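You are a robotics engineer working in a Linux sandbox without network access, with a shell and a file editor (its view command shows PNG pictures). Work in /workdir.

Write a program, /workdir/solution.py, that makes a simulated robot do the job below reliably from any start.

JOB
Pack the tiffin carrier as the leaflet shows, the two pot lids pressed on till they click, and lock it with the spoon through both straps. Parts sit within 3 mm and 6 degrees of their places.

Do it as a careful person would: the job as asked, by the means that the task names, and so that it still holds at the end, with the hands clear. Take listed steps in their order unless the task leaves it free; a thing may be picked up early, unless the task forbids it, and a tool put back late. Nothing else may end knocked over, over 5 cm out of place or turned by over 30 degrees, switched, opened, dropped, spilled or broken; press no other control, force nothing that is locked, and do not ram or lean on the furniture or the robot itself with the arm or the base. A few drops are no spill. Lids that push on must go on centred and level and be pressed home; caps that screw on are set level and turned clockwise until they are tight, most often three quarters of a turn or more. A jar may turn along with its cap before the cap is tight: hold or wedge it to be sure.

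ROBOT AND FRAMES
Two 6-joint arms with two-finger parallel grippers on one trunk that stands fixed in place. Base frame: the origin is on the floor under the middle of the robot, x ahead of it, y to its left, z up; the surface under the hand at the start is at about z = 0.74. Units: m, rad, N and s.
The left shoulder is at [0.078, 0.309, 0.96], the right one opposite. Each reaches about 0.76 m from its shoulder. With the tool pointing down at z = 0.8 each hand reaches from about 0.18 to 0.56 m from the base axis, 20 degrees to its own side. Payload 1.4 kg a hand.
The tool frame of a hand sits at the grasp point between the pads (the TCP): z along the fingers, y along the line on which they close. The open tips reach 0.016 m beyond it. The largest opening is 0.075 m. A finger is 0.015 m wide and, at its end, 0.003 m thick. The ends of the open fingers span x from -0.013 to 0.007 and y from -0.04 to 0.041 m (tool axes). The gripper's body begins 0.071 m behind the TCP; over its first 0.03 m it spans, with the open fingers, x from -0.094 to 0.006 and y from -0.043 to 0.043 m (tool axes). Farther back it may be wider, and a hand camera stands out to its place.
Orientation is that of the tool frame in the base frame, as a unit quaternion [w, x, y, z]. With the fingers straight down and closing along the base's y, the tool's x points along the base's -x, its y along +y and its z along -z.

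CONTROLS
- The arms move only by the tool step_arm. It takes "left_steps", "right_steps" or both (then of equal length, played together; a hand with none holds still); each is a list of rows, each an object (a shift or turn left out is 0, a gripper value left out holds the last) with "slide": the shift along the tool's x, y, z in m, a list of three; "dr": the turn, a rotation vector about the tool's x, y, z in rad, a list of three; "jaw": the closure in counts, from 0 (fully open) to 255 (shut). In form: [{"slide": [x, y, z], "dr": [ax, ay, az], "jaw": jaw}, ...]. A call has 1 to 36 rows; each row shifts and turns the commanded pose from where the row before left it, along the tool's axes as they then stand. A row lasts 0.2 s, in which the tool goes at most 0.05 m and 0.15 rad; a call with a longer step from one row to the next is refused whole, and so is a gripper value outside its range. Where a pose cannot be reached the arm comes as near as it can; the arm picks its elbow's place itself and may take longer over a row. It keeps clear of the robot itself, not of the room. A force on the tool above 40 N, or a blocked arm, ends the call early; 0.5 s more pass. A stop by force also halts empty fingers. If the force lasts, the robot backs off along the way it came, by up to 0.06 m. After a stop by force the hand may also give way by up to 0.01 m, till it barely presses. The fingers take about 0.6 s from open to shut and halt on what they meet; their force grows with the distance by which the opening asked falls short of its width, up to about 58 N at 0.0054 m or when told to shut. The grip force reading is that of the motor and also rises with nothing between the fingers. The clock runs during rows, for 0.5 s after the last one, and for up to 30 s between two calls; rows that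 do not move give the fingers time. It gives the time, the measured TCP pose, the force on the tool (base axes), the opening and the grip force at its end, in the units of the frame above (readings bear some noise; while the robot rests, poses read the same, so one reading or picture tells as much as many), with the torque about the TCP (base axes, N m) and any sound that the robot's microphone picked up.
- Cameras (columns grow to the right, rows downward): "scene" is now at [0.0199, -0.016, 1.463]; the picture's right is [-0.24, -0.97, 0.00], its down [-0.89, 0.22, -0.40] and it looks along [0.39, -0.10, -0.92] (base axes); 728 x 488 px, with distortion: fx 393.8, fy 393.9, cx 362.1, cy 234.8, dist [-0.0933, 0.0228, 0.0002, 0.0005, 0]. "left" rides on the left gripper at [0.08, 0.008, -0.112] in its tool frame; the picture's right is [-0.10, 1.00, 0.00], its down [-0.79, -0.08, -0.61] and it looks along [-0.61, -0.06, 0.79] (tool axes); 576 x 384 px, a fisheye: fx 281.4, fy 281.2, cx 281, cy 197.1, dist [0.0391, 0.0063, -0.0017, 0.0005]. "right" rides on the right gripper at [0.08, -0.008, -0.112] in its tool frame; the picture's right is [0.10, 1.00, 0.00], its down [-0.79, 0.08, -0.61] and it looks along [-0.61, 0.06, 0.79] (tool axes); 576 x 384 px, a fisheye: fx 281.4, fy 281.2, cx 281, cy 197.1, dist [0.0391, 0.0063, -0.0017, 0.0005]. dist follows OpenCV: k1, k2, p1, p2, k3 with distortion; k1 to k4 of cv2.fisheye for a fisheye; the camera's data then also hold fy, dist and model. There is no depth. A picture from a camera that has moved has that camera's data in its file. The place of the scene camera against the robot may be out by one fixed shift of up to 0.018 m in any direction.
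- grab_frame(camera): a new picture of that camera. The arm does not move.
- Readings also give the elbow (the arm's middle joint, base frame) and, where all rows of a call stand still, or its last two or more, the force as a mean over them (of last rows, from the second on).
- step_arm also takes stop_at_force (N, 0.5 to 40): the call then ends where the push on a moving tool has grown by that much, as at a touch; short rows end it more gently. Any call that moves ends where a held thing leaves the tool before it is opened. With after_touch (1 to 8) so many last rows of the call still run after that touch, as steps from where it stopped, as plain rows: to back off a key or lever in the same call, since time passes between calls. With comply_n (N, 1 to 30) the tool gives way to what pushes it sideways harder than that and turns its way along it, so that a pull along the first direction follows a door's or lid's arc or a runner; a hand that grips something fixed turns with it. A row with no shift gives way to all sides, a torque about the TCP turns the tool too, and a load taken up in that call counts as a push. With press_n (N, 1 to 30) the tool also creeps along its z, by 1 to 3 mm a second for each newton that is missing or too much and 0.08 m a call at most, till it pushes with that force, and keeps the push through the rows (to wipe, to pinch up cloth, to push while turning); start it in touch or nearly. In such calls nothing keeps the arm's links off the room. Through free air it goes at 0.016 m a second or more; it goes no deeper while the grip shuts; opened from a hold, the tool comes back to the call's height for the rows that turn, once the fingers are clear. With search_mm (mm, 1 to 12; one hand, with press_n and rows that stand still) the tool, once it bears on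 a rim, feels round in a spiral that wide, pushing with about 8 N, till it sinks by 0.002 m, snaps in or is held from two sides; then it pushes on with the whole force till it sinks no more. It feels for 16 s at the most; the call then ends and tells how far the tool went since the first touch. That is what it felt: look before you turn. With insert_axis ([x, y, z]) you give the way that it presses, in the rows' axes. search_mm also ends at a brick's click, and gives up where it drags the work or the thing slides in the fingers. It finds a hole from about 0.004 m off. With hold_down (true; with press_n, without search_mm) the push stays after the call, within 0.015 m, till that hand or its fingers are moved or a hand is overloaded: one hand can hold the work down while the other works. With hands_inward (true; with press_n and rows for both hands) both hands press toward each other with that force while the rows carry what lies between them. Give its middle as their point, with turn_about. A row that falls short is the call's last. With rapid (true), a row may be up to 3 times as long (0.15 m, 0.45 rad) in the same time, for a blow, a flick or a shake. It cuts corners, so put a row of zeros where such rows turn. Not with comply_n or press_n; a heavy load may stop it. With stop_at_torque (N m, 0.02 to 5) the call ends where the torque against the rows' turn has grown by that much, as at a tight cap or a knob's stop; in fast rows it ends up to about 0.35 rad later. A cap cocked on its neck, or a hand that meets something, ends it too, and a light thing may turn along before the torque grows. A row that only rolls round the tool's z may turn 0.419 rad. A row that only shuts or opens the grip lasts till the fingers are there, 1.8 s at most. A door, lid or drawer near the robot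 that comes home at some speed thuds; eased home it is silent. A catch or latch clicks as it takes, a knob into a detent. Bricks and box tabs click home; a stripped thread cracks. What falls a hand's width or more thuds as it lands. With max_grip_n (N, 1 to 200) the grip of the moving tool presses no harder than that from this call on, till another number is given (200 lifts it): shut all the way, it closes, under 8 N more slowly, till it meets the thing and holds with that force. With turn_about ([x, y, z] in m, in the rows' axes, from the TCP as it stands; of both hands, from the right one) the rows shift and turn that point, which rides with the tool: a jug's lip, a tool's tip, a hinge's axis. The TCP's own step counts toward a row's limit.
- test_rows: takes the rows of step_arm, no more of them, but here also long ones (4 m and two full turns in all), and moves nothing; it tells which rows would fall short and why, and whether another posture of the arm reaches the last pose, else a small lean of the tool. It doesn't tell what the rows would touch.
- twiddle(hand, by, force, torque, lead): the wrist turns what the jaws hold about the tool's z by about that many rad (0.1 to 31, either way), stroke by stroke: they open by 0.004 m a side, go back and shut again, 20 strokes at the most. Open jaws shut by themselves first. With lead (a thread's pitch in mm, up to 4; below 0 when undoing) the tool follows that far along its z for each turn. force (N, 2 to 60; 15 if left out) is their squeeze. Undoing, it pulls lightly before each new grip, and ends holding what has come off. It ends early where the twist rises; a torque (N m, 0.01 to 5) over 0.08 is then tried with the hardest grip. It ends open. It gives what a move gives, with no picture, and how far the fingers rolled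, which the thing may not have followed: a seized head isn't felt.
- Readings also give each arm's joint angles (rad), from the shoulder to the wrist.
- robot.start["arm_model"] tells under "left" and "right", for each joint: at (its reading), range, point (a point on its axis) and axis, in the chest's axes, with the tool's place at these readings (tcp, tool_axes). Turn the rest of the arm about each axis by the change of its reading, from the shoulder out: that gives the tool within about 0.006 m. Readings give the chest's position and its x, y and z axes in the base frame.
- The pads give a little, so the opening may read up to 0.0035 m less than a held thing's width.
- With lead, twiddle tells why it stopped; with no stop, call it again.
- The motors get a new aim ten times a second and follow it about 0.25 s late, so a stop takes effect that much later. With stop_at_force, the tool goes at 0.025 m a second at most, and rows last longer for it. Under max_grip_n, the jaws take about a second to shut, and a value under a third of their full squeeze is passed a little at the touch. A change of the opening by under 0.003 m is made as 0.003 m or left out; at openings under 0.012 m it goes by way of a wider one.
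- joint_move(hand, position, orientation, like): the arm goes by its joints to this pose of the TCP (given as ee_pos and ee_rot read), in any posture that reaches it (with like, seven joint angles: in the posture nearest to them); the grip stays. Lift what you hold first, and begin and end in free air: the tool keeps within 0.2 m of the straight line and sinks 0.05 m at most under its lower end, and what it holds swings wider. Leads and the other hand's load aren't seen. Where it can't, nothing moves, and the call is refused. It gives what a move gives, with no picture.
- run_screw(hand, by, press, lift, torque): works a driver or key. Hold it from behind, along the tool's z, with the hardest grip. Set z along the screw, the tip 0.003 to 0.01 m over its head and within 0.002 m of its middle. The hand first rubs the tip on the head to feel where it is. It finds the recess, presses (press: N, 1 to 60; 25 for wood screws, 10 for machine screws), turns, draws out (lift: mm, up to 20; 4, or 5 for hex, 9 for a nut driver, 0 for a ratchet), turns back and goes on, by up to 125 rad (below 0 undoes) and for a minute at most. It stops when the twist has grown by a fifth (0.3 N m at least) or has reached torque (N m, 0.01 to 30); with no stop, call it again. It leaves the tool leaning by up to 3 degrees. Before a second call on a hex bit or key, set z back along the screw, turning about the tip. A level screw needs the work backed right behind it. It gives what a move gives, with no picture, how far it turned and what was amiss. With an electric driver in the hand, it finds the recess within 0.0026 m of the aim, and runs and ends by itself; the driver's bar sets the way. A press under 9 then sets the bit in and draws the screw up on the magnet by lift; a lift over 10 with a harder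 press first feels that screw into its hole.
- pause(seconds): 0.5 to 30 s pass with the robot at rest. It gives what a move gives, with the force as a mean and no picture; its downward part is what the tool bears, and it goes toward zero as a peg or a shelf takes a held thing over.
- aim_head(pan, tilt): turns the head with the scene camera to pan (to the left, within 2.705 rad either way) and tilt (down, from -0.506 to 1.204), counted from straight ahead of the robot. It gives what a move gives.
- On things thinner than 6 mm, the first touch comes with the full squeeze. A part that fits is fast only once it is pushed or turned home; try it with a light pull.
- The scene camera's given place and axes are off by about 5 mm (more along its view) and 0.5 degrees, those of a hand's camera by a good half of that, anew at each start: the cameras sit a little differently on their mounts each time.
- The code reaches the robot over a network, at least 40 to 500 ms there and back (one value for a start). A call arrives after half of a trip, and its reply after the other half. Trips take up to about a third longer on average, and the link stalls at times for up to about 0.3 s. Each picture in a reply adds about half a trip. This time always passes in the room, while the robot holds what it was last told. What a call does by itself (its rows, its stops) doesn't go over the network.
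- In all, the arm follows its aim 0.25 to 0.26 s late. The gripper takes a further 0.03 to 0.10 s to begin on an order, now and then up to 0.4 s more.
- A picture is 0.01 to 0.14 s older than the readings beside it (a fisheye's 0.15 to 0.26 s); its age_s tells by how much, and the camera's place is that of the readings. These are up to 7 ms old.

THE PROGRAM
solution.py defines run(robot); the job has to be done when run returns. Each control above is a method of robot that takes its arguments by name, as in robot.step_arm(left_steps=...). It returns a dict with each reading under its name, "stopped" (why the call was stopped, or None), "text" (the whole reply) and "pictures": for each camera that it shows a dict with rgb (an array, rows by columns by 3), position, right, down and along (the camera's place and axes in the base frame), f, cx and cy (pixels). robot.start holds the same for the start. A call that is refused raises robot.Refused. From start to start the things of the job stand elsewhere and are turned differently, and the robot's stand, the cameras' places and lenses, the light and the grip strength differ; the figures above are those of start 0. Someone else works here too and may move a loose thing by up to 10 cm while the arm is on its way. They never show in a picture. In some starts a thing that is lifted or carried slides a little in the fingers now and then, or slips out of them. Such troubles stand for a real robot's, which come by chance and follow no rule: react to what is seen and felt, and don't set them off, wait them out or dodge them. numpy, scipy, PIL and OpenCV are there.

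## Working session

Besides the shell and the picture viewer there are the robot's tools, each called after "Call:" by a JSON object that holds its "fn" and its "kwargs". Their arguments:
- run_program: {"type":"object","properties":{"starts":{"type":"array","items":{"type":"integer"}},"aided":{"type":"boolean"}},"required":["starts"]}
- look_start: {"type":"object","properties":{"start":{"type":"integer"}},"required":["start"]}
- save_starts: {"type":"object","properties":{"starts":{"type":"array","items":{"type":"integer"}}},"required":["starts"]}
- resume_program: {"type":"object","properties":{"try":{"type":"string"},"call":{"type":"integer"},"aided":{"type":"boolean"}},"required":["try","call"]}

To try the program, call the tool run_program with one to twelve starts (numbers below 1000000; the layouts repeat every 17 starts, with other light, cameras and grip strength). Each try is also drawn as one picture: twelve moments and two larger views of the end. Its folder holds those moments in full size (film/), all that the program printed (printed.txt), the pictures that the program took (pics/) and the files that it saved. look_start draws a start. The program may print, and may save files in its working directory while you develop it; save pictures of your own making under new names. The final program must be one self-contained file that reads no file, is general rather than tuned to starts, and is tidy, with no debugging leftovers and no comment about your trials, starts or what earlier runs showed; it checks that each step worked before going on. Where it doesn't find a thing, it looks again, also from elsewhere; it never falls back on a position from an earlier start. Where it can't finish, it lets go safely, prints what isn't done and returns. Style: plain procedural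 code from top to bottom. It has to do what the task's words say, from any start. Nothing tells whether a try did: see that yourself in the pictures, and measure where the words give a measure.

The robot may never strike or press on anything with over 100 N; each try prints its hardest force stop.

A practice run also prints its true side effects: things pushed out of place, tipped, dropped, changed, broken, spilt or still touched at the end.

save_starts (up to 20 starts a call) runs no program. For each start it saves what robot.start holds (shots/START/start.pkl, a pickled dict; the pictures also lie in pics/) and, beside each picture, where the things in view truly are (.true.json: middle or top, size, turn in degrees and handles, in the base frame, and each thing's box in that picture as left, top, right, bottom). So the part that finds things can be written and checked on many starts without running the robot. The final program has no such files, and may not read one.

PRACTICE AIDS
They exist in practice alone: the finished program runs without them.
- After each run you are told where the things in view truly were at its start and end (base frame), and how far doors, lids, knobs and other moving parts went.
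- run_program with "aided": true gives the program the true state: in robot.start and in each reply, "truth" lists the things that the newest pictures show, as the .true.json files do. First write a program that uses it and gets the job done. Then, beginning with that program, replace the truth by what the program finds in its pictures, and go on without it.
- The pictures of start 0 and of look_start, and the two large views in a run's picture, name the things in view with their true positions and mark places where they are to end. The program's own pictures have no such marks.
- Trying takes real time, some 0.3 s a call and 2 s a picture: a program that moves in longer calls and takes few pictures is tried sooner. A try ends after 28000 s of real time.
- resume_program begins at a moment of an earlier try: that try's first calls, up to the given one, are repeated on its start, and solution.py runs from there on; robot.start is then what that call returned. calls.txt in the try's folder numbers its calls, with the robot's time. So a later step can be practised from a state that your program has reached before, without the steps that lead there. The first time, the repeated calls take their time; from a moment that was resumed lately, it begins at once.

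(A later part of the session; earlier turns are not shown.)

View /workdir/view/m6.png

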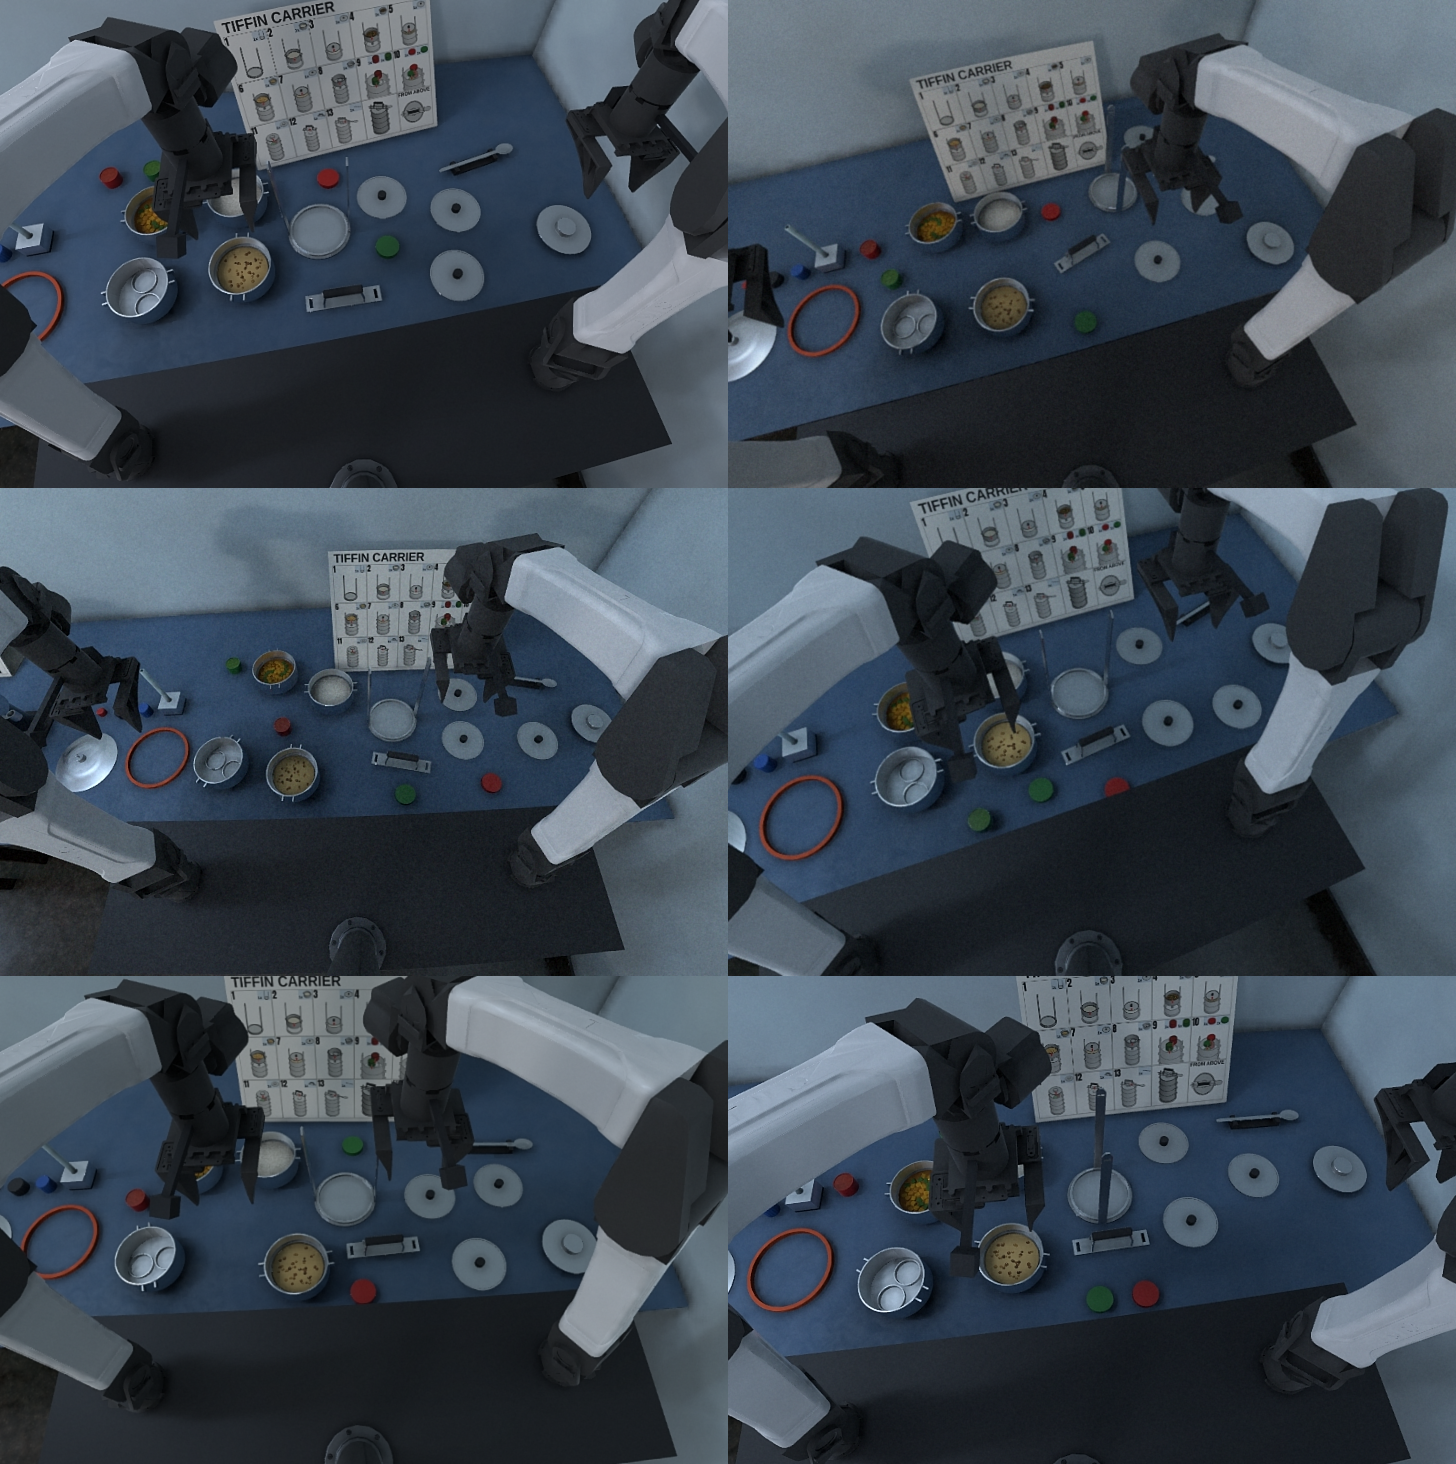

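```bash
cd /workdir; cat > tools/kin.py <<'E'
import numpy as np, pickle
from scipy.spatial.transform import Rotation as Ro
def make(am):
    return dict(at=np.array(am['at']),P=np.array(am['point']),A=np.array(am['axis']),tcp=np.array(am['tcp']),R=np.array(am['tool_axes']).T,rng=np.array(am['range']))
def fk(m,q,allp=False):
    R=np.eye(3);t=np.zeros(3);pts=[];ax=[]
    for i in range(7):
        if i==2: continue
        a=m['A'][i]/np.linalg.norm(m['A'][i]); p=m['P'][i]
        pts.append(R@p+t); ax.append(R@a)
        Ri=Ro.from_rotvec(a*(q[i]-m['at'][i])).as_matrix()
        t=t+R@(p-Ri@p); R=R@Ri
    off=np.array([0,0,0.96])
    if allp: return R@m['tcp']+t+off,R@m['R'],np.array(pts)+off,np.array(ax)
    return R@m['tcp']+t+off,R@m['R']
if __name__=='__main__':
    np.set_printoptions(precision=4,suppress=True)
    for s in (0,1,5):
      st=pickle.load(open(f'/workdir/shots/{s}/start.pkl','rb'))
      for h in ('left','right'):
        m=make(st['arm_model'][h])
        p,R,P,A=fk(m,[0,0,0,np.pi/2,np.pi/2,np.pi/2,0],True)
        print(s,h,p,R.round(3).tolist(),'\n',P.round(4).tolist(),A.round(3).tolist())
E
python tools/kin.py; grep -h -o '"name": "tiffin leaflet[^}]*' shots/*/pics/*.true.json
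```

```text
0 left [0.2811 0.3    1.0437] [[-1.0, -0.0, 0.0], [-0.0, 1.0, -0.0], [-0.0, -0.0, -1.0]] 
 [[0.06, 0.3, 0.9191], [0.08, 0.3, 0.96], [0.08, 0.3, 1.224], [0.325, 0.2999, 1.284], [0.3645, 0.3, 1.21], [0.325, 0.3, 1.1747]] [[0.0, 0.0, -1.0], [-0.0, 1.0, 0.0], [-0.0, 1.0, -0.0], [-0.0, 1.0, -0.0], [1.0, 0.0, 0.0], [-0.0, 0.0, 1.0]]
0 right [ 0.281  -0.3     1.0436] [[-1.0, 0.0, 0.0], [0.0, 1.0, 0.0], [-0.0, 0.0, -1.0]] 
 [[0.06, -0.3, 0.9191], [0.08, -0.2999, 0.96], [0.08, -0.3, 1.224], [0.325, -0.2999, 1.284], [0.3645, -0.3, 1.21], [0.3249, -0.3, 1.1747]] [[0.0, 0.0, 1.0], [0.0, 1.0, 0.0], [0.0, 1.0, -0.0], [0.0, 1.0, -0.0], [-1.0, 0.0, 0.0], [0.0, 0.0, -1.0]]
1 left [0.2811 0.3001 1.0437] [[-1.0, -0.0, -0.0], [-0.0, 1.0, 0.0], [0.0, 0.0, -1.0]] 
 [[0.06, 0.3, 0.9191], [0.08, 0.3, 0.96], [0.08, 0.3, 1.224], [0.3251, 0.3, 1.284], [0.3645, 0.3, 1.2099], [0.3251, 0.3, 1.1747]] [[0.0, 0.0, -1.0], [-0.0, 1.0, 0.0], [-0.0, 1.0, 0.0], [-0.0, 1.0, 0.0], [1.0, 0.0, -0.0], [0.0, -0.0, 1.0]]
1 right [ 0.281  -0.3     1.0437] [[-1.0, -0.0, 0.0], [-0.0, 1.0, 0.0], [-0.0, 0.0, -1.0]] 
 [[0.06, -0.3, 0.9191], [0.08, -0.3, 0.96], [0.08, -0.2999, 1.224], [0.3249, -0.2999, 1.284], [0.3645, -0.3, 1.21], [0.325, -0.3, 1.1747]] [[0.0, 0.0, 1.0], [-0.0, 1.0, 0.0], [-0.0, 1.0, -0.0], [-0.0, 1.0, -0.0], [-1.0, -0.0, -0.0], [0.0, 0.0, -1.0]]
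5 left [0.2811 0.3    1.0437] [[-1.0, 0.0, 0.0], [-0.0, 1.0, -0.0], [-0.0, -0.0, -1.0]] 
 [[0.06, 0.3, 0.9191], [0.0799, 0.3, 0.96], [0.08, 0.3, 1.224], [0.325, 0.2999, 1.284], [0.3645, 0.3, 1.21], [0.325, 0.3, 1.1748]] [[0.0, 0.0, -1.0], [0.0, 1.0, 0.0], [0.0, 1.0, -0.0], [0.0, 1.0, -0.0], [1.0, -0.0, 0.0], [-0.0, 0.0, 1.0]]
5 right [ 0.281  -0.3     1.0438] [[-1.0, -0.0, 0.0], [0.0, 1.0, 0.0], [-0.0, 0.0, -1.0]] 
 [[0.06, -0.3, 0.9191], [0.08, -0.3, 0.96], [0.08, -0.3, 1.224], [0.325, -0.3, 1.2841], [0.3645, -0.3, 1.2101], [0.325, -0.3, 1.1748]] [[0.0, 0.0, 1.0], [0.0, 1.0, 0.0], [0.0, 1.0, -0.0], [0.0, 1.0, -0.0], [-1.0, 0.0, -0.0], [0.0, 0.0, -1.0]]
"name": "tiffin leaflet", "centre": [0.7, -0.223, 0.873], "size": [0.42, 0.193, 0.265], "yaw": -95.0, "tilt": 0, "foot_top_z": [0.74, 1.005], "box": [59, 243, 275, 406]
"name": "tiffin leaflet", "centre": [0.7, -0.223, 0.873], "size": [0.42, 0.193, 0.265], "yaw": -95.0, "tilt": 0, "foot_top_z": [0.74, 1.005], "box": [103, 222, 387, 410]
"name": "tiffin leaflet", "centre": [0.7, -0.223, 0.873], "size": [0.42, 0.193, 0.265], "yaw": -95.0, "tilt": 0, "foot_top_z": [0.74, 1.005], "box": [274, -11, 486, 151]
```

```bash
cd /workdir; cat > lib0.py <<'E'
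import numpy as np, pickle, cv2
from scipy.spatial.transform import Rotation as Ro
np.set_printoptions(precision=4,suppress=True,linewidth=160)
def Rz(a): return Ro.from_rotvec([0,0,a]).as_matrix()
def Ry(a): return Ro.from_rotvec([0,a,0]).as_matrix()
def Rx(a): return Ro.from_rotvec([a,0,0]).as_matrix()
DOWN=np.diag([-1.,1,-1])
def quat(R):
    x,y,z,w=Ro.from_matrix(R).as_quat(); return [float(w),float(x),float(y),float(z)]
def mat(q): return Ro.from_quat([q[1],q[2],q[3],q[0]]).as_matrix()
def ori(yaw,lean): # lean: fingers point forward along yaw
    return Rz(yaw)@Ry(-lean)@DOWN
LO=np.array([-2.58309,-1.53589,0.03491,-1.53589,0.03491,-2.05949]);HI=np.array([3.01942,2.05949,3.05433,1.53589,3.10669,2.05949])
L1=0.264;L2=np.hypot(0.245,0.06);OFF=np.arctan2(0.06,0.245)
def ik(hand,p,R):
    s=1 if hand=='left' else -1
    W=np.array(p)-0.1663*R[:,2]-0.044*R[:,0]-np.array([0.06,0.3*s,0.96])
    az=np.arctan2(W[1],W[0]); Rl=Rz(-az)@R; z=Rl[:,2]
    side=np.arcsin(np.clip(z[1],-1,1)); pitch=np.arctan2(z[0],z[2])%(2*np.pi)
    r=np.hypot(W[0],W[1])-0.02-0.074*np.sin(pitch); h=W[2]-0.074*np.cos(pitch)
    d=np.hypot(r,h)
    if d>L1+L2: return None
    bend=np.arccos(np.clip((d*d-L1*L1-L2*L2)/(2*L1*L2),-1,1))
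    q1=np.arctan2(r,h)-np.arctan2(L2*np.sin(bend),L1+L2*np.cos(bend))
    q3=bend+OFF; q4=pitch-q1-q3
    B=Ry(pitch-np.pi)@Rx(side)@DOWN
    M=B.T@Rl; roll=np.arctan2(M[1,0],M[0,0])
    return np.array([-s*az,q1,q3,q4,np.pi/2+s*side,-s*roll])
def ok(hand,p,R):
    q=ik(hand,p,R); return q is not None and np.all(q>LO) and np.all(q<HI)
def like(q): return [float(v) for v in (q[0],q[1],0,q[2],q[3],q[4],q[5])]
def pose(r,h): return np.array(r[h+'_ee_pos']),mat(r[h+'_ee_rot'])
def jm(robot,h,p,R):
    q=ik(h,p,R)
    return robot.joint_move(hand=h,position=[float(v) for v in p],orientation=quat(R),like=like(q))
E
python - <<'E'
import sys; sys.path.insert(0,'/workdir'); sys.path.insert(0,'/workdir/tools')
from lib0 import *
import kin
st=pickle.load(open('/workdir/shots/0/start.pkl','rb'))
rng=np.random.default_rng(0)
for h in('left','right'):
    m=kin.make(st['arm_model'][h])
    for i in range(3):
        q=np.array([0,0.3,0,1.4,0.8,1.57,0])+rng.uniform(-.5,.5,7);q[2]=0
        p,R=kin.fk(m,q); print(np.array(like(ik(h,p,R)))-q)
for p,l in [((0.55,-0.33,0.96),50),((0.55,-0.28,1.0),45),((0.55,-0.2,1.02),45),((0.55,-0.33,1.05),45)]:
    print(ik('right',p,ori(0,np.radians(l))))
E
cat > solution.py <<'E'
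import sys,os,time
sys.path.insert(0,'/workdir')
from lib0 import *
def run(robot):
    print(os.getcwd())
    r=robot.start
    def go(h,p,R):
        r=jm(robot,h,p,R); pp,RR=pose(r,h)
        print(r['t'],r['stopped'],pp-p,np.degrees(Ro.from_matrix(RR@R.T).as_rotvec()),r[h+'_force'])
        return r
    r=go('left',np.array([0.2,0.55,1.0]),ori(1.0,0.2))
    print(r['text'])
    r=go('right',np.array([0.4,-0.4,1.08]),ori(0,0.8))
    for p,yaw in [((0.56,-0.36,1.08),0),((0.56,-0.26,1.08),0),((0.56,-0.16,1.08),0),((0.58,-0.33,0.99),0),((0.58,-0.25,0.99),0.2)]:
        go('right',np.array(p),ori(yaw,0.75))
        g=robot.grab_frame(camera='right')
    print(g['text'],g.keys())
    go('right',np.array((0.56,-0.33,1.08)),ori(0,0.75))
    go('right',np.array((0.25,-0.55,1.0)),ori(-1,0.2))
    r=robot.aim_head(pan=-0.3,tilt=0.8); print(r['text'],r['pictures'].keys())
    r=robot.step_arm(right_steps=[{'slide':[0,0,0]}]);print(r['text'],r['pictures'].keys())
    for i in range(3):
        r=robot.step_arm(right_steps=[{'slide':[0,0,0]}]);print(r['t'],r['right_ee_pos'])
    for i in range(4):
        r=robot.step_arm(right_steps=[{'slide':[0.001,0,0]}]);print(r['t'],r['right_ee_pos'])
E
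```

```text
[-0.0001  0.0001  0.     -0.0003  0.0001 -0.      0.0001]
[-0.0001  0.0001  0.     -0.0004  0.0002 -0.      0.0001]
[-0.      0.0001  0.     -0.0003  0.0001 -0.      0.0001]
[-0.0002  0.0001  0.      0.0001 -0.0002 -0.0001 -0.0001]
[-0.0001  0.0001  0.      0.     -0.0001 -0.     -0.    ]
[-0.      0.0001  0.      0.0002 -0.0003  0.      0.0001]
[-0.0766  0.2759  1.7989  0.1956  1.5121 -0.0493]
[0.0495 0.3067 1.5464 0.5037 1.6058 0.035 ]
[0.2429 0.3574 1.3961 0.6176 1.7417 0.1735]
[-0.0742  0.3216  1.3276  0.7084  1.5183 -0.0525]
```

Call:
{"fn": "run_program", "kwargs": {"starts": [12]}}

```text
start 12: the program ran to its end; ended at 19 s after 23 calls; force stops 0; side effects: none; picture: runs/003_start12/film.png
truly, at the start (base frame, m): tiffin frame middle [0.424, -0.16, 0.854], turned -97.0 degrees; rice tier middle [0.494, -0.006, 0.765], turned -94.0 degrees; inner lid middle [0.248, -0.329, 0.747], turned -173.0 degrees; curry tier middle [0.567, 0.172, 0.765], turned -116.0 degrees; inner lid middle [0.412, -0.447, 0.747], turned -84.0 degrees; chapati tier middle [0.307, 0.014, 0.765], turned -93.0 degrees; inner lid middle [0.5, -0.315, 0.747], turned -96.0 degrees; empty tier middle [0.312, 0.181, 0.765], turned -96.0 degrees; green chutney pot middle [0.197, 0.211, 0.753], turned 7.0 degrees; red pickle pot middle [0.473, 0.321, 0.753], turned -23.0 degrees; top lid middle [0.328, -0.618, 0.75], turned 29.0 degrees; carrying handle middle [0.284, -0.147, 0.764], turned -99.0 degrees; locking spoon middle [0.526, -0.502, 0.756], turned -107.0 degrees; green pot lid middle [0.231, -0.442, 0.745], turned 72.0 degrees; red pot lid middle [0.541, -0.199, 0.745], turned 178.0 degrees; tiffin leaflet middle [0.7, -0.223, 0.873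], turned -95.0 degrees
truly, at the end (base frame, m): tiffin frame middle [0.424, -0.16, 0.854], turned -97.0 degrees; rice tier middle [0.494, -0.006, 0.765], turned -94.0 degrees; inner lid middle [0.248, -0.329, 0.747], turned -173.0 degrees; curry tier middle [0.567, 0.172, 0.765], turned -116.0 degrees; inner lid middle [0.412, -0.447, 0.747], turned -84.0 degrees; chapati tier middle [0.307, 0.014, 0.765], turned -93.0 degrees; inner lid middle [0.5, -0.315, 0.747], turned -96.0 degrees; empty tier middle [0.312, 0.181, 0.765], turned -96.0 degrees; green chutney pot middle [0.197, 0.211, 0.753], turned 7.0 degrees; red pickle pot middle [0.473, 0.321, 0.753], turned -23.0 degrees; top lid middle [0.328, -0.618, 0.75], turned 29.0 degrees; carrying handle middle [0.284, -0.147, 0.764], turned -99.0 degrees; locking spoon middle [0.526, -0.502, 0.756], turned -107.0 degrees; green pot lid middle [0.231, -0.442, 0.745], turned 72.0 degrees; red pot lid middle [0.541, -0.199, 0.745], turned 178.0 degrees; urn lid middle [0.34, 0.62, 0.759], turned -90.0 degrees
4 -0.2111] [-0.2, 1.4, 0.2]
4.5 None [-0.0014 -0.0007  0.0019] [-0.1067 -0.6097 -0.042 ] [-3.2, 0.0, -1.7]
5.5 None [-0.0005  0.0015  0.0023] [ 0.3652 -0.2055  0.6363] [-5.8, -0.1, -3.9]
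6.6 None [-0.0008  0.0016  0.0023] [ 0.4072 -0.4607  0.5298] [-1.6, -0.6, -0.9]
7.9 None [ 0.0018 -0.0039 -0.0043] [-0.11    0.6665 -0.6588] [5.4, -1.6, 1.7]
8.9 None [ 0.0008 -0.0022 -0.0052] [-0.018   0.5647 -0.5891] [-4.2, -0.2, -1.5]
taken dict_keys(['stopped', 'text', 'taken', 'pictures'])
10.0 None [ 0.0014  0.0008 -0.0093] [-0.1679  0.7734  0.4265] [-4.0, 0.5, -3.2]
11.3 None [ 0.0041 -0.0033 -0.0004] [-0.5946 -0.2219  0.5946] [1.5, -3.0, 1.3]
t: 12.6
left_ee_pos: [0.2002, 0.5511, 0.9985]
left_ee_rot: [0.083, -0.478, 0.873, 0.048]
left_force: [1.6, 1.8, 0.9]
left_moment: [0.04, 0.01, 0.01]
left_gripper_width: 0.075
left_grasp_force: 0.0
left_joint angles: [-1.058, 0.052, 0.0, 1.682, 1.215, 1.564, -0.054]
left_elbow: [0.0768, 0.3291, 1.224]
right_ee_pos: [0.2529, -0.5533, 0.9987]
right_ee_rot: [0.091, 0.474, 0.874, -0.05]
right_force: [2.0, -1.8, 1.4]
right_moment: [-0.06, -0.02, 0.02]
right_gripper_width: 0.075
right_grasp_force: 0.1
right_joint angles: [-0.922, 0.155, 0.0, 1.567, 1.211, 1.587, 0.07]
right_elbow: [0.097, -0.3479, 1.221]
chest position: [-0.0002, 0.0, 0.9601]
chest axes: [[1.0, 0.0, 0.0], [0.0, 1.0, 0.0], [0.0, 0.0, 1.0]]
head pan, tilt: [-0.3, 0.798] dict_keys([])
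t: 13.4
left_ee_pos: [0.2002, 0.5511, 0.9985]
left_ee_rot: [0.083, -0.478, 0.873, 0.048]
left_force: [0.7, 1.1, 1.3]
left_mean force: [1.16, 1.65, 0.54]
left_moment: [0.04, 0.01, 0.04]
left_gripper_width: 0.075
left_grasp_force: 0.1
left_joint angles: [-1.058, 0.052, 0.0, 1.682, 1.215, 1.564, -0.054]
left_elbow: [0.0768, 0.3291, 1.224]
right_ee_pos: [0.2528, -0.5533, 0.9987]
right_ee_rot: [0.091, 0.474, 0.874, -0.05]
right_force: [0.7, -2.2, 1.6]
right_mean force: [1.44, -2.05, 0.67]
right_moment: [-0.02, 0.0, 0.03]
right_gripper_width: 0.075
right_grasp_force: 0.0
right_joint angles: [-0.922, 0.154, 0.0, 1.569, 1.211, 1.587, 0.07]
right_elbow: [0.097, -0.3479, 1.221]
right joints allow a turn about the tool's z of: [2.094, -2.269]
chest position: [-0.0002, 0.0, 0.9601]
chest axes: [[1.0, 0.0, 0.0], [0.0, 1.0, 0.0], [0.0, 0.0, 1.0]]
head pan, tilt: [-0.3, 0.798] dict_keys([])
14.2 [0.2528, -0.5532, 0.9986]
14.9 [0.2528, -0.5532, 0.9986]
15.7 [0.2528, -0.5532, 0.9986]
16.5 [0.2526, -0.5525, 0.9984]
17.3 [0.2514, -0.5516, 0.9985]
18.1 [0.2517, -0.5514, 0.9984]
18.9 [0.2508, -0.5498, 0.9976]
```

```bash
cd /workdir; ls runs/003_start12 runs/003_start12/*/ ; head -3 runs/003_start12/printed.txt; cat runs/003_start12/calls.txt | cut -c1-200| head -8; python - <<'E'
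import cv2,glob,numpy as np
f=sorted(glob.glob('/workdir/runs/003_start12/pics/*right.png'))
print(f)
ims=[cv2.imread(x)[::-1,::-1] for x in f[-5:]]+[np.zeros((384,576,3),np.uint8)]
cv2.imwrite('/workdir/view/a.png',np.vstack([np.hstack(ims[:3]),np.hstack(ims[3:])]))
E
```

```text
runs/003_start12:
calls.txt
film
film.png
pics
printed.txt
solution.py

runs/003_start12/film/:
00_0s.png
01_0s.png
02_6s.png
03_6s.png
04_6s.png
05_11s.png
06_11s.png
07_16s.png
08_16s.png
09_16s.png
10_19s.png
11_19s.png

runs/003_start12/pics/:
000_left.json
000_left.png
000_right.json
000_right.png
000_scene.json
000_scene.png
004_right.json
004_right.png
007_right.json
007_right.png
009_right.json
009_right.png
011_right.json
011_right.png
013_right.json
013_right.png
/workdir/runs/003_start12
2.0 None [ 0.0004  0.0015 -0.0012] [-0.247   0.4617  0.1345] [3.1, 3.4, 3.3]
t: 2.0
1 2.0 s joint_move
2 3.2 s joint_move
3 4.5 s joint_move
4 4.5 s grab_frame
5 5.5 s joint_move
6 5.6 s grab_frame
7 6.6 s joint_move
8 6.7 s grab_frame
['/workdir/runs/003_start12/pics/000_right.png', '/workdir/runs/003_start12/pics/004_right.png', '/workdir/runs/003_start12/pics/007_right.png', '/workdir/runs/003_start12/pics/009_right.png', '/workdir/runs/003_start12/pics/011_right.png', '/workdir/runs/003_start12/pics/013_right.png']
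```

View /workdir/view/a.png

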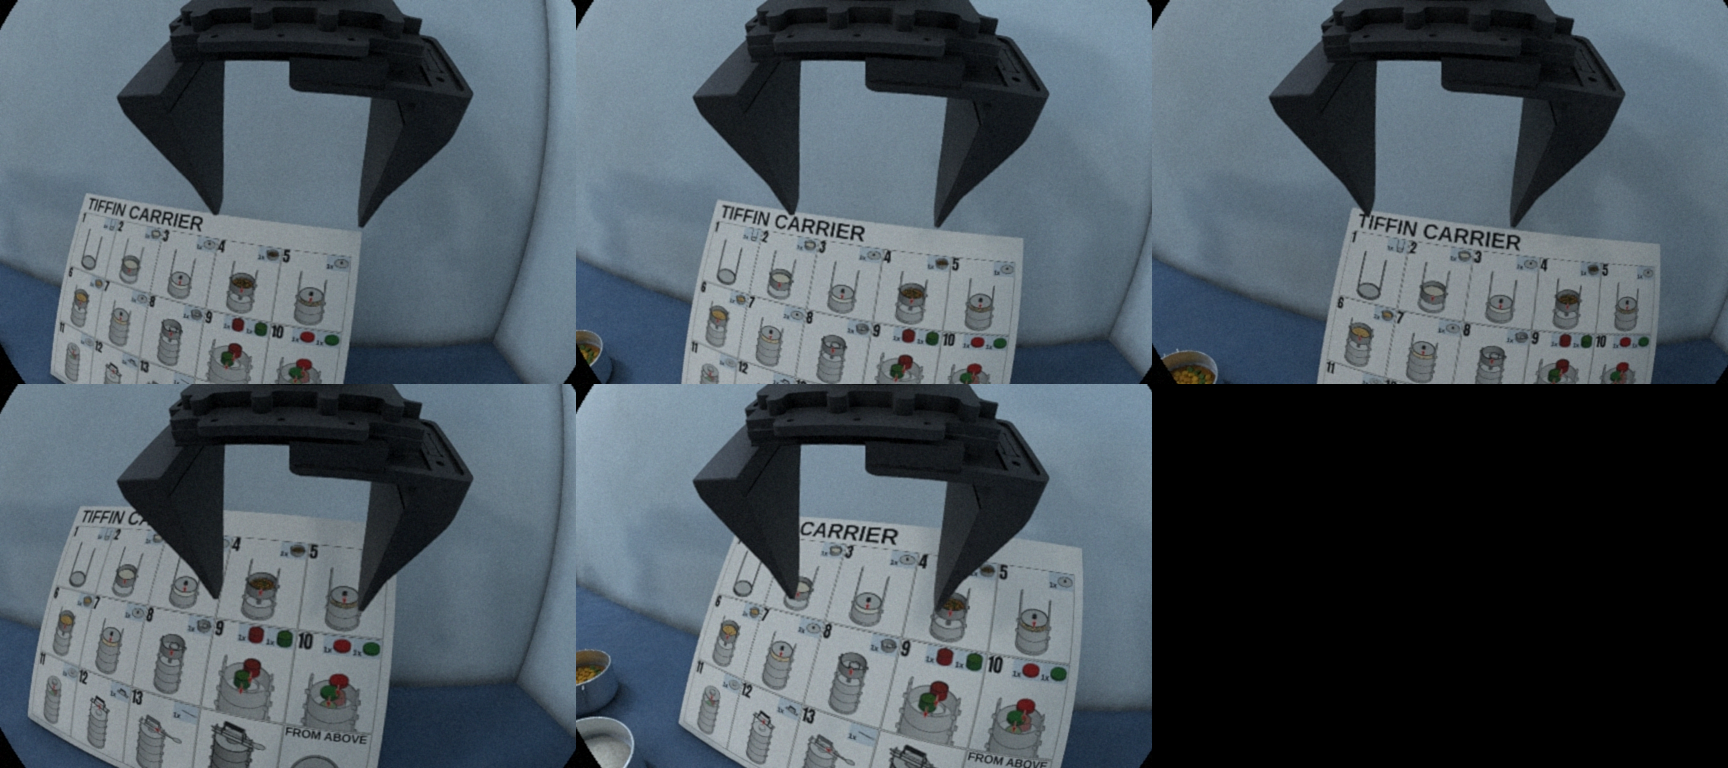

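```bash
cd /workdir; cat > solution.py <<'E'
import sys,os,time
sys.path.insert(0,'/workdir')
from lib0 import *
def run(robot):
    r=robot.start
    def go(h,p,R):
        r=jm(robot,h,np.array(p),R); pp,RR=pose(r,h)
        print(r['t'],r['stopped'],pp-p,np.degrees(Ro.from_matrix(RR@R.T).as_rotvec()),r[h+'_force'])
        return r
    def pic(h): 
        robot.pause(seconds=0.5); robot.grab_frame(camera=h)
    r=go('left',np.array([0.2,0.55,1.0]),ori(1.0,0.2))
    r=go('right',np.array([0.4,-0.4,1.08]),ori(0,0.8))
    for p,yaw,l in [((0.58,-0.36,0.93),0,0.6),((0.58,-0.36,0.87),0,0.5),((0.57,-0.30,0.85),0.5,0.5),((0.60,-0.30,0.90),0.7,0.6)]:
        go('right',np.array(p),ori(yaw,l)); pic('right')
    # spoon
    for p,yaw,l in [((0.53,-0.42,0.86),0,0.3),((0.53,-0.50,0.80),-0.3,0.3),((0.51,-0.50,0.79),-0.3,0.7),((0.51,-0.42,0.79),-0.3,0.7),((0.5,-0.56,0.79),-0.3,0.6)]:
        go('right',np.array(p),ori(yaw,l)); pic('right')
    # top lid, inner lid, pot lid, handle
    for p,yaw,l in [((0.34,-0.62,0.80),-0.7,0.0),((0.33,-0.62,0.80),-0.7,0.6),((0.42,-0.45,0.79),-0.3,0.0),((0.41,-0.45,0.79),-0.3,0.6),((0.24,-0.44,0.78),-0.6,0.0),((0.3,-0.2,0.88),0,0),((0.29,-0.147,0.82),0,0),((0.28,-0.147,0.82),0,0.4)]:
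        go('right',np.array(p),ori(yaw,l)); pic('right')
    go('right',np.array((0.25,-0.3,0.95)),ori(0,0.3))
    for p,yaw,l in [((0.40,-0.25,0.9),0.9,0.3),((0.38,-0.25,1.0),0.9,0.5),((0.41,-0.24,1.0),1.3,0.5)]:
        go('right',np.array(p),ori(yaw,l)); pic('right')
    go('right',np.array((0.25,-0.55,1.0)),ori(-1,0.2))
    for p,yaw,l in [((0.35,0.18,0.9),0,0.0),((0.35,0.18,0.82),0,0.0),((0.35,0.18,0.82),-1.3,0.0),((0.32,0.18,0.82),0,0.6),((0.33,0.02,0.82),-0.8,0.0),((0.48,0.32,0.80),0,0.0),((0.47,0.32,0.79),0,0.6),((0.57,0.17,0.83),-0.3,0.3),((0.5,0.0,0.83),-0.6,0.3)]:
        go('left',np.array(p),ori(yaw,l)); pic('left')
E
cat > tools/mont.py <<'E'
import cv2,glob,numpy as np,sys
# mont.py run cam i0 i1 [cols] [scale]
run=glob.glob(f'/workdir/runs/{int(sys.argv[1]):03d}_*')[0]
f=sorted(glob.glob(f'{run}/pics/*{sys.argv[2] if sys.argv[2]!="any" else ""}.png'),key=lambda x:int(x.split('/')[-1].split('_')[0]))
f=f[int(sys.argv[3]):int(sys.argv[4])]
cols=int(sys.argv[5]) if len(sys.argv)>5 else 3
sc=float(sys.argv[6]) if len(sys.argv)>6 else 1
ims=[]
for x in f:
    im=cv2.imread(x)
    if 'scene' not in x: im=im[::-1,::-1]
    im=cv2.resize(im,(int(576*sc),int(384*sc)),interpolation=cv2.INTER_CUBIC)
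    im=(255*(im/255.)**0.75).astype(np.uint8)
    cv2.putText(im,x.split('/')[-1][:-4],(5,15),0,0.5,(0,255,255),1); ims.append(im)
while len(ims)%cols: ims.append(ims[0]*0)
cv2.imwrite('/workdir/view/a.png',np.vstack([np.hstack(ims[i:i+cols]) for i in range(0,len(ims),cols)]))
E
```

```text
(no output)
```

Call:
{"fn": "run_program", "kwargs": {"starts": [12], "aided": true}}

```text
start 12: the program ran to its end; ended at 74 s after 91 calls; force stops 0; side effects: none; picture: runs/004_start12/film.png
truly, at the start (base frame, m): tiffin frame middle [0.424, -0.16, 0.854], turned -97.0 degrees; rice tier middle [0.494, -0.006, 0.765], turned -94.0 degrees; inner lid middle [0.248, -0.329, 0.747], turned -173.0 degrees; curry tier middle [0.567, 0.172, 0.765], turned -116.0 degrees; inner lid middle [0.412, -0.447, 0.747], turned -84.0 degrees; chapati tier middle [0.307, 0.014, 0.765], turned -93.0 degrees; inner lid middle [0.5, -0.315, 0.747], turned -96.0 degrees; empty tier middle [0.312, 0.181, 0.765], turned -96.0 degrees; green chutney pot middle [0.197, 0.211, 0.753], turned 7.0 degrees; red pickle pot middle [0.473, 0.321, 0.753], turned -23.0 degrees; top lid middle [0.328, -0.618, 0.75], turned 29.0 degrees; carrying handle middle [0.284, -0.147, 0.764], turned -99.0 degrees; locking spoon middle [0.526, -0.502, 0.756], turned -107.0 degrees; green pot lid middle [0.231, -0.442, 0.745], turned 72.0 degrees; red pot lid middle [0.541, -0.199, 0.745], turned 178.0 degrees; tiffin leaflet middle [0.7, -0.223, 0.873], turned -95.0 degrees
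truly, at the end (base frame, m): tiffin frame middle [0.391, -0.137, 0.854], turned -118.0 degrees; rice tier middle [0.497, -0.004, 0.765], turned -93.0 degrees; inner lid middle [0.248, -0.329, 0.747], turned -173.0 degrees; curry tier middle [0.567, 0.172, 0.765], turned -116.0 degrees; inner lid middle [0.412, -0.447, 0.747], turned -84.0 degrees; chapati tier middle [0.307, 0.014, 0.765], turned -93.0 degrees; inner lid middle [0.5, -0.315, 0.747], turned -96.0 degrees; empty tier middle [0.312, 0.181, 0.765], turned -96.0 degrees; green chutney pot middle [0.197, 0.211, 0.753], turned 7.0 degrees; top lid middle [0.328, -0.618, 0.75], turned 29.0 degrees; carrying handle middle [0.284, -0.147, 0.764], turned -99.0 degrees; locking spoon middle [0.526, -0.502, 0.756], turned -107.0 degrees; green pot lid middle [0.231, -0.442, 0.745], turned 72.0 degrees; red pot lid middle [0.541, -0.199, 0.745], turned 178.0 degrees; tiffin leaflet middle [0.7, -0.223, 0.873], turned -95.0 degrees; spoon rest middle [0.528, -0.498, 0.748], turned -107.0 degrees
0.0006  0.0004] [-0.1055  0.1915 -0.0446] [-0.2, 1.2, -0.3]
4.5 None [-0.0036  0.0004 -0.0028] [0.2945 0.551  0.211 ] [-5.0, 0.5, -1.3]
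6.5 None [-0.0016 -0.0014  0.0036] [ 0.2503 -0.1746 -0.0543] [-3.9, 0.2, -0.1]
8.7 None [ 0.002  -0.0015  0.0068] [-0.1269 -0.5175 -0.5233] [-1.8, -1.0, -0.3]
10.8 None [-0.0006  0.0016  0.0042] [-0.4986 -0.4762 -0.0361] [-7.7, 1.0, -1.6]
13.0 None [ 0.0031 -0.0027 -0.0012] [ 0.2267 -0.4169  0.0343] [-0.6, 0.2, 0.2]
15.1 None [-0.0025  0.0014  0.0023] [0.2307 0.1898 0.4786] [-6.8, 2.5, 0.8]
17.6 None [ 0.0001  0.001  -0.0061] [-0.025   1.0061  0.2275] [3.9, -0.2, -1.1]
19.7 None [ 0.      0.0009 -0.0054] [0.4686 0.9319 0.5284] [4.2, -1.0, -0.4]
21.9 None [-0.0019 -0.0021  0.0044] [-0.7193 -0.2562 -0.4832] [-1.4, -0.2, -0.3]
24.2 None [-0.0016 -0.0005  0.0032] [-0.1572 -0.4307  0.3367] [-1.5, 2.1, -0.1]
27.0 None [ 0.0004  0.0006 -0.0043] [ 0.5891  0.7286 -0.1004] [2.9, -2.6, -1.8]
29.4 None [0.0003 0.0021 0.0027] [ 0.0448 -0.4704  0.2802] [-4.6, 2.1, 0.3]
31.8 None [ 0.0012  0.0004 -0.0029] [-0.2072  0.6549 -0.1242] [3.3, -1.2, -0.6]
34.0 None [ 0.001   0.0008 -0.0024] [0.3542 0.37   0.4415] [2.3, -2.5, -1.8]
36.6 None [-0.0063 -0.0036 -0.0045] [-0.2292  1.9479 -0.2292] [-1.2, -1.6, -2.0]
38.7 None [0.0009 0.0003 0.0052] [ 0.8021 -0.1146  0.    ] [0.3, -0.8, 1.8]
41.0 None [ 0.0008  0.0009 -0.0004] [-0.135   0.4333  0.0895] [2.3, 0.5, 0.0]
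43.4 None [-0.0013 -0.0001 -0.0045] [-0.402   0.507  -0.4086] [-0.4, 2.1, -3.3]
44.6 None [-0.0019 -0.0047  0.0028] [-0.5647 -0.6358 -1.0518] [-3.5, -1.9, -0.4]
46.8 None [-0.0003  0.0003 -0.0012] [-0.6544 -0.0487 -0.2403] [-2.1, 0.5, -2.8]
48.9 None [-0.0027  0.      0.0005] [-0.5747 -0.1406 -0.0623] [-6.8, 0.9, -4.2]
51.5 None [ 0.003  -0.0013 -0.0024] [ 0.2546 -0.166   0.3324] [2.2, -2.8, 1.6]
53.2 None [ 0.0044 -0.0015  0.0058] [-1.0313 -1.0313 -0.2292] [1.5, -0.4, 1.2]
55.3 None [ 0.0022 -0.0022  0.0045] [-0.6875 -0.2292 -0.2292] [0.7, -0.5, 1.5]
57.7 None [-0.0014  0.0007 -0.0032] [0.2812 0.938  0.5842] [2.9, -1.6, 0.0]
60.1 None [ 0.0006 -0.0003 -0.0011] [ 0.1434  0.2984 -0.0756] [2.6, -0.2, -0.8]
62.9 None [0.0017 0.0013 0.0044] [-0.3123 -0.7386  0.8084] [-2.7, 3.6, -0.5]
65.4 None [0.0041 0.0036 0.0039] [ 0.8021 -1.4896  0.5729] [-2.4, -0.1, 0.6]
68.0 None [-0.0004 -0.0011 -0.0039] [0.1095 0.6607 0.0339] [3.4, -0.7, -1.0]
70.8 None [-0.0007  0.      0.0045] [-0.4974 -0.4223  0.0226] [-6.7, 1.6, -0.5]
73.0 None [-0.0036 -0.0111  0.0056] [-0.8849 -0.9224 -1.5302] [4.1, -3.9, 0.4]
```

```bash
cd /workdir; python tools/mont.py 4 right 1 5 2 1.4; cp view/a.png view/b.png;  python tools/mont.py 4 right 5 14 3 1
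```

```text
(no output)
```

View /workdir/view/b.png

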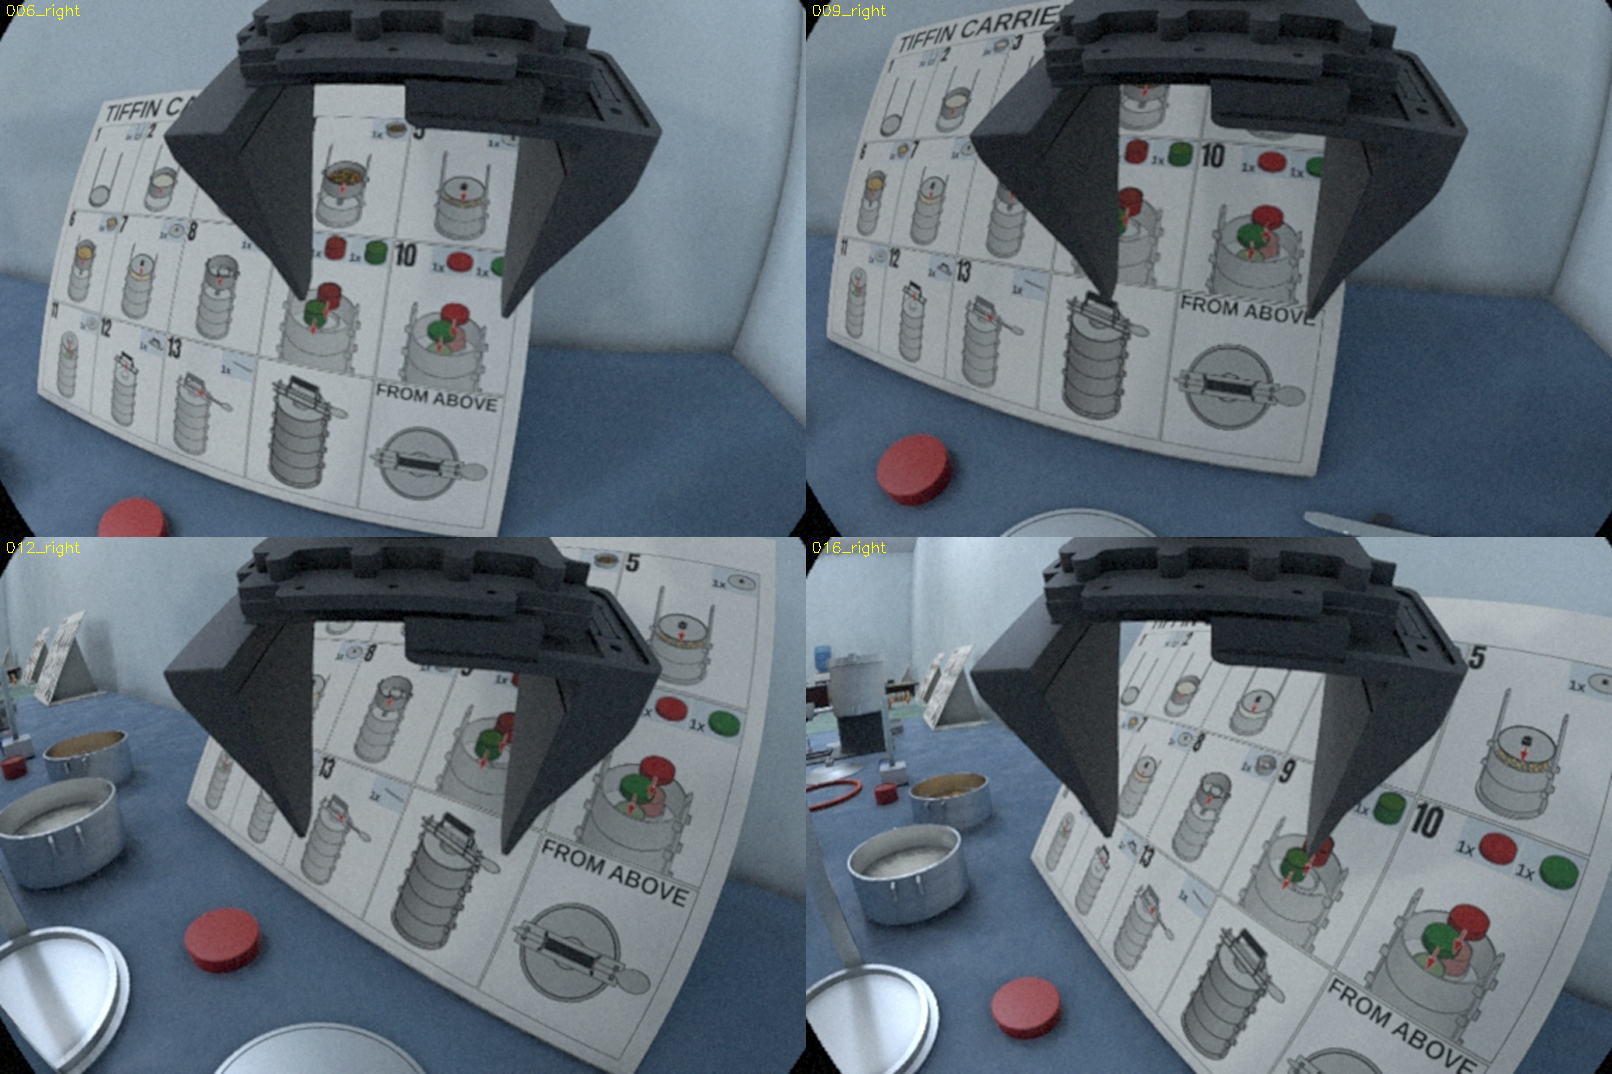

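View /workdir/view/a.png

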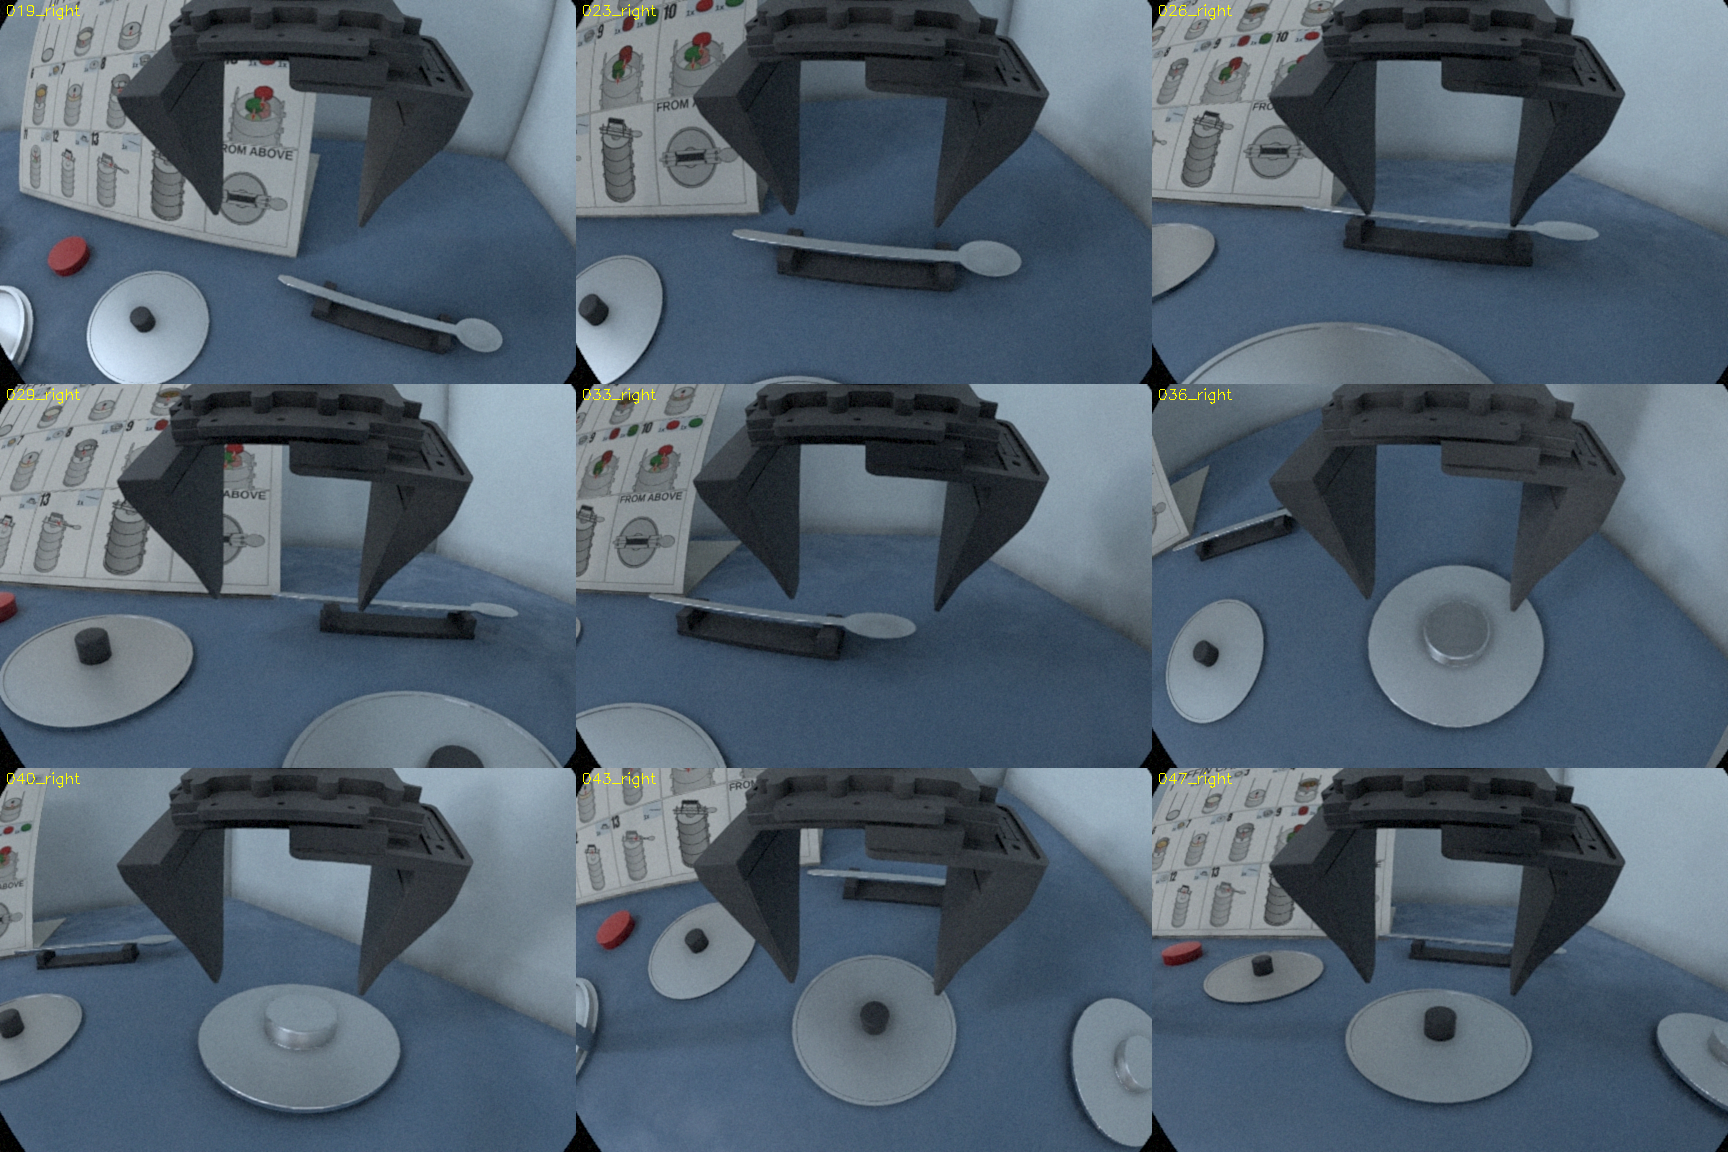

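```bash
cd /workdir; python tools/mont.py 4 right 14 21 3 1; cp view/a.png view/b.png;  python tools/mont.py 4 left 1 10 3 1
```

```text
(no output)
```

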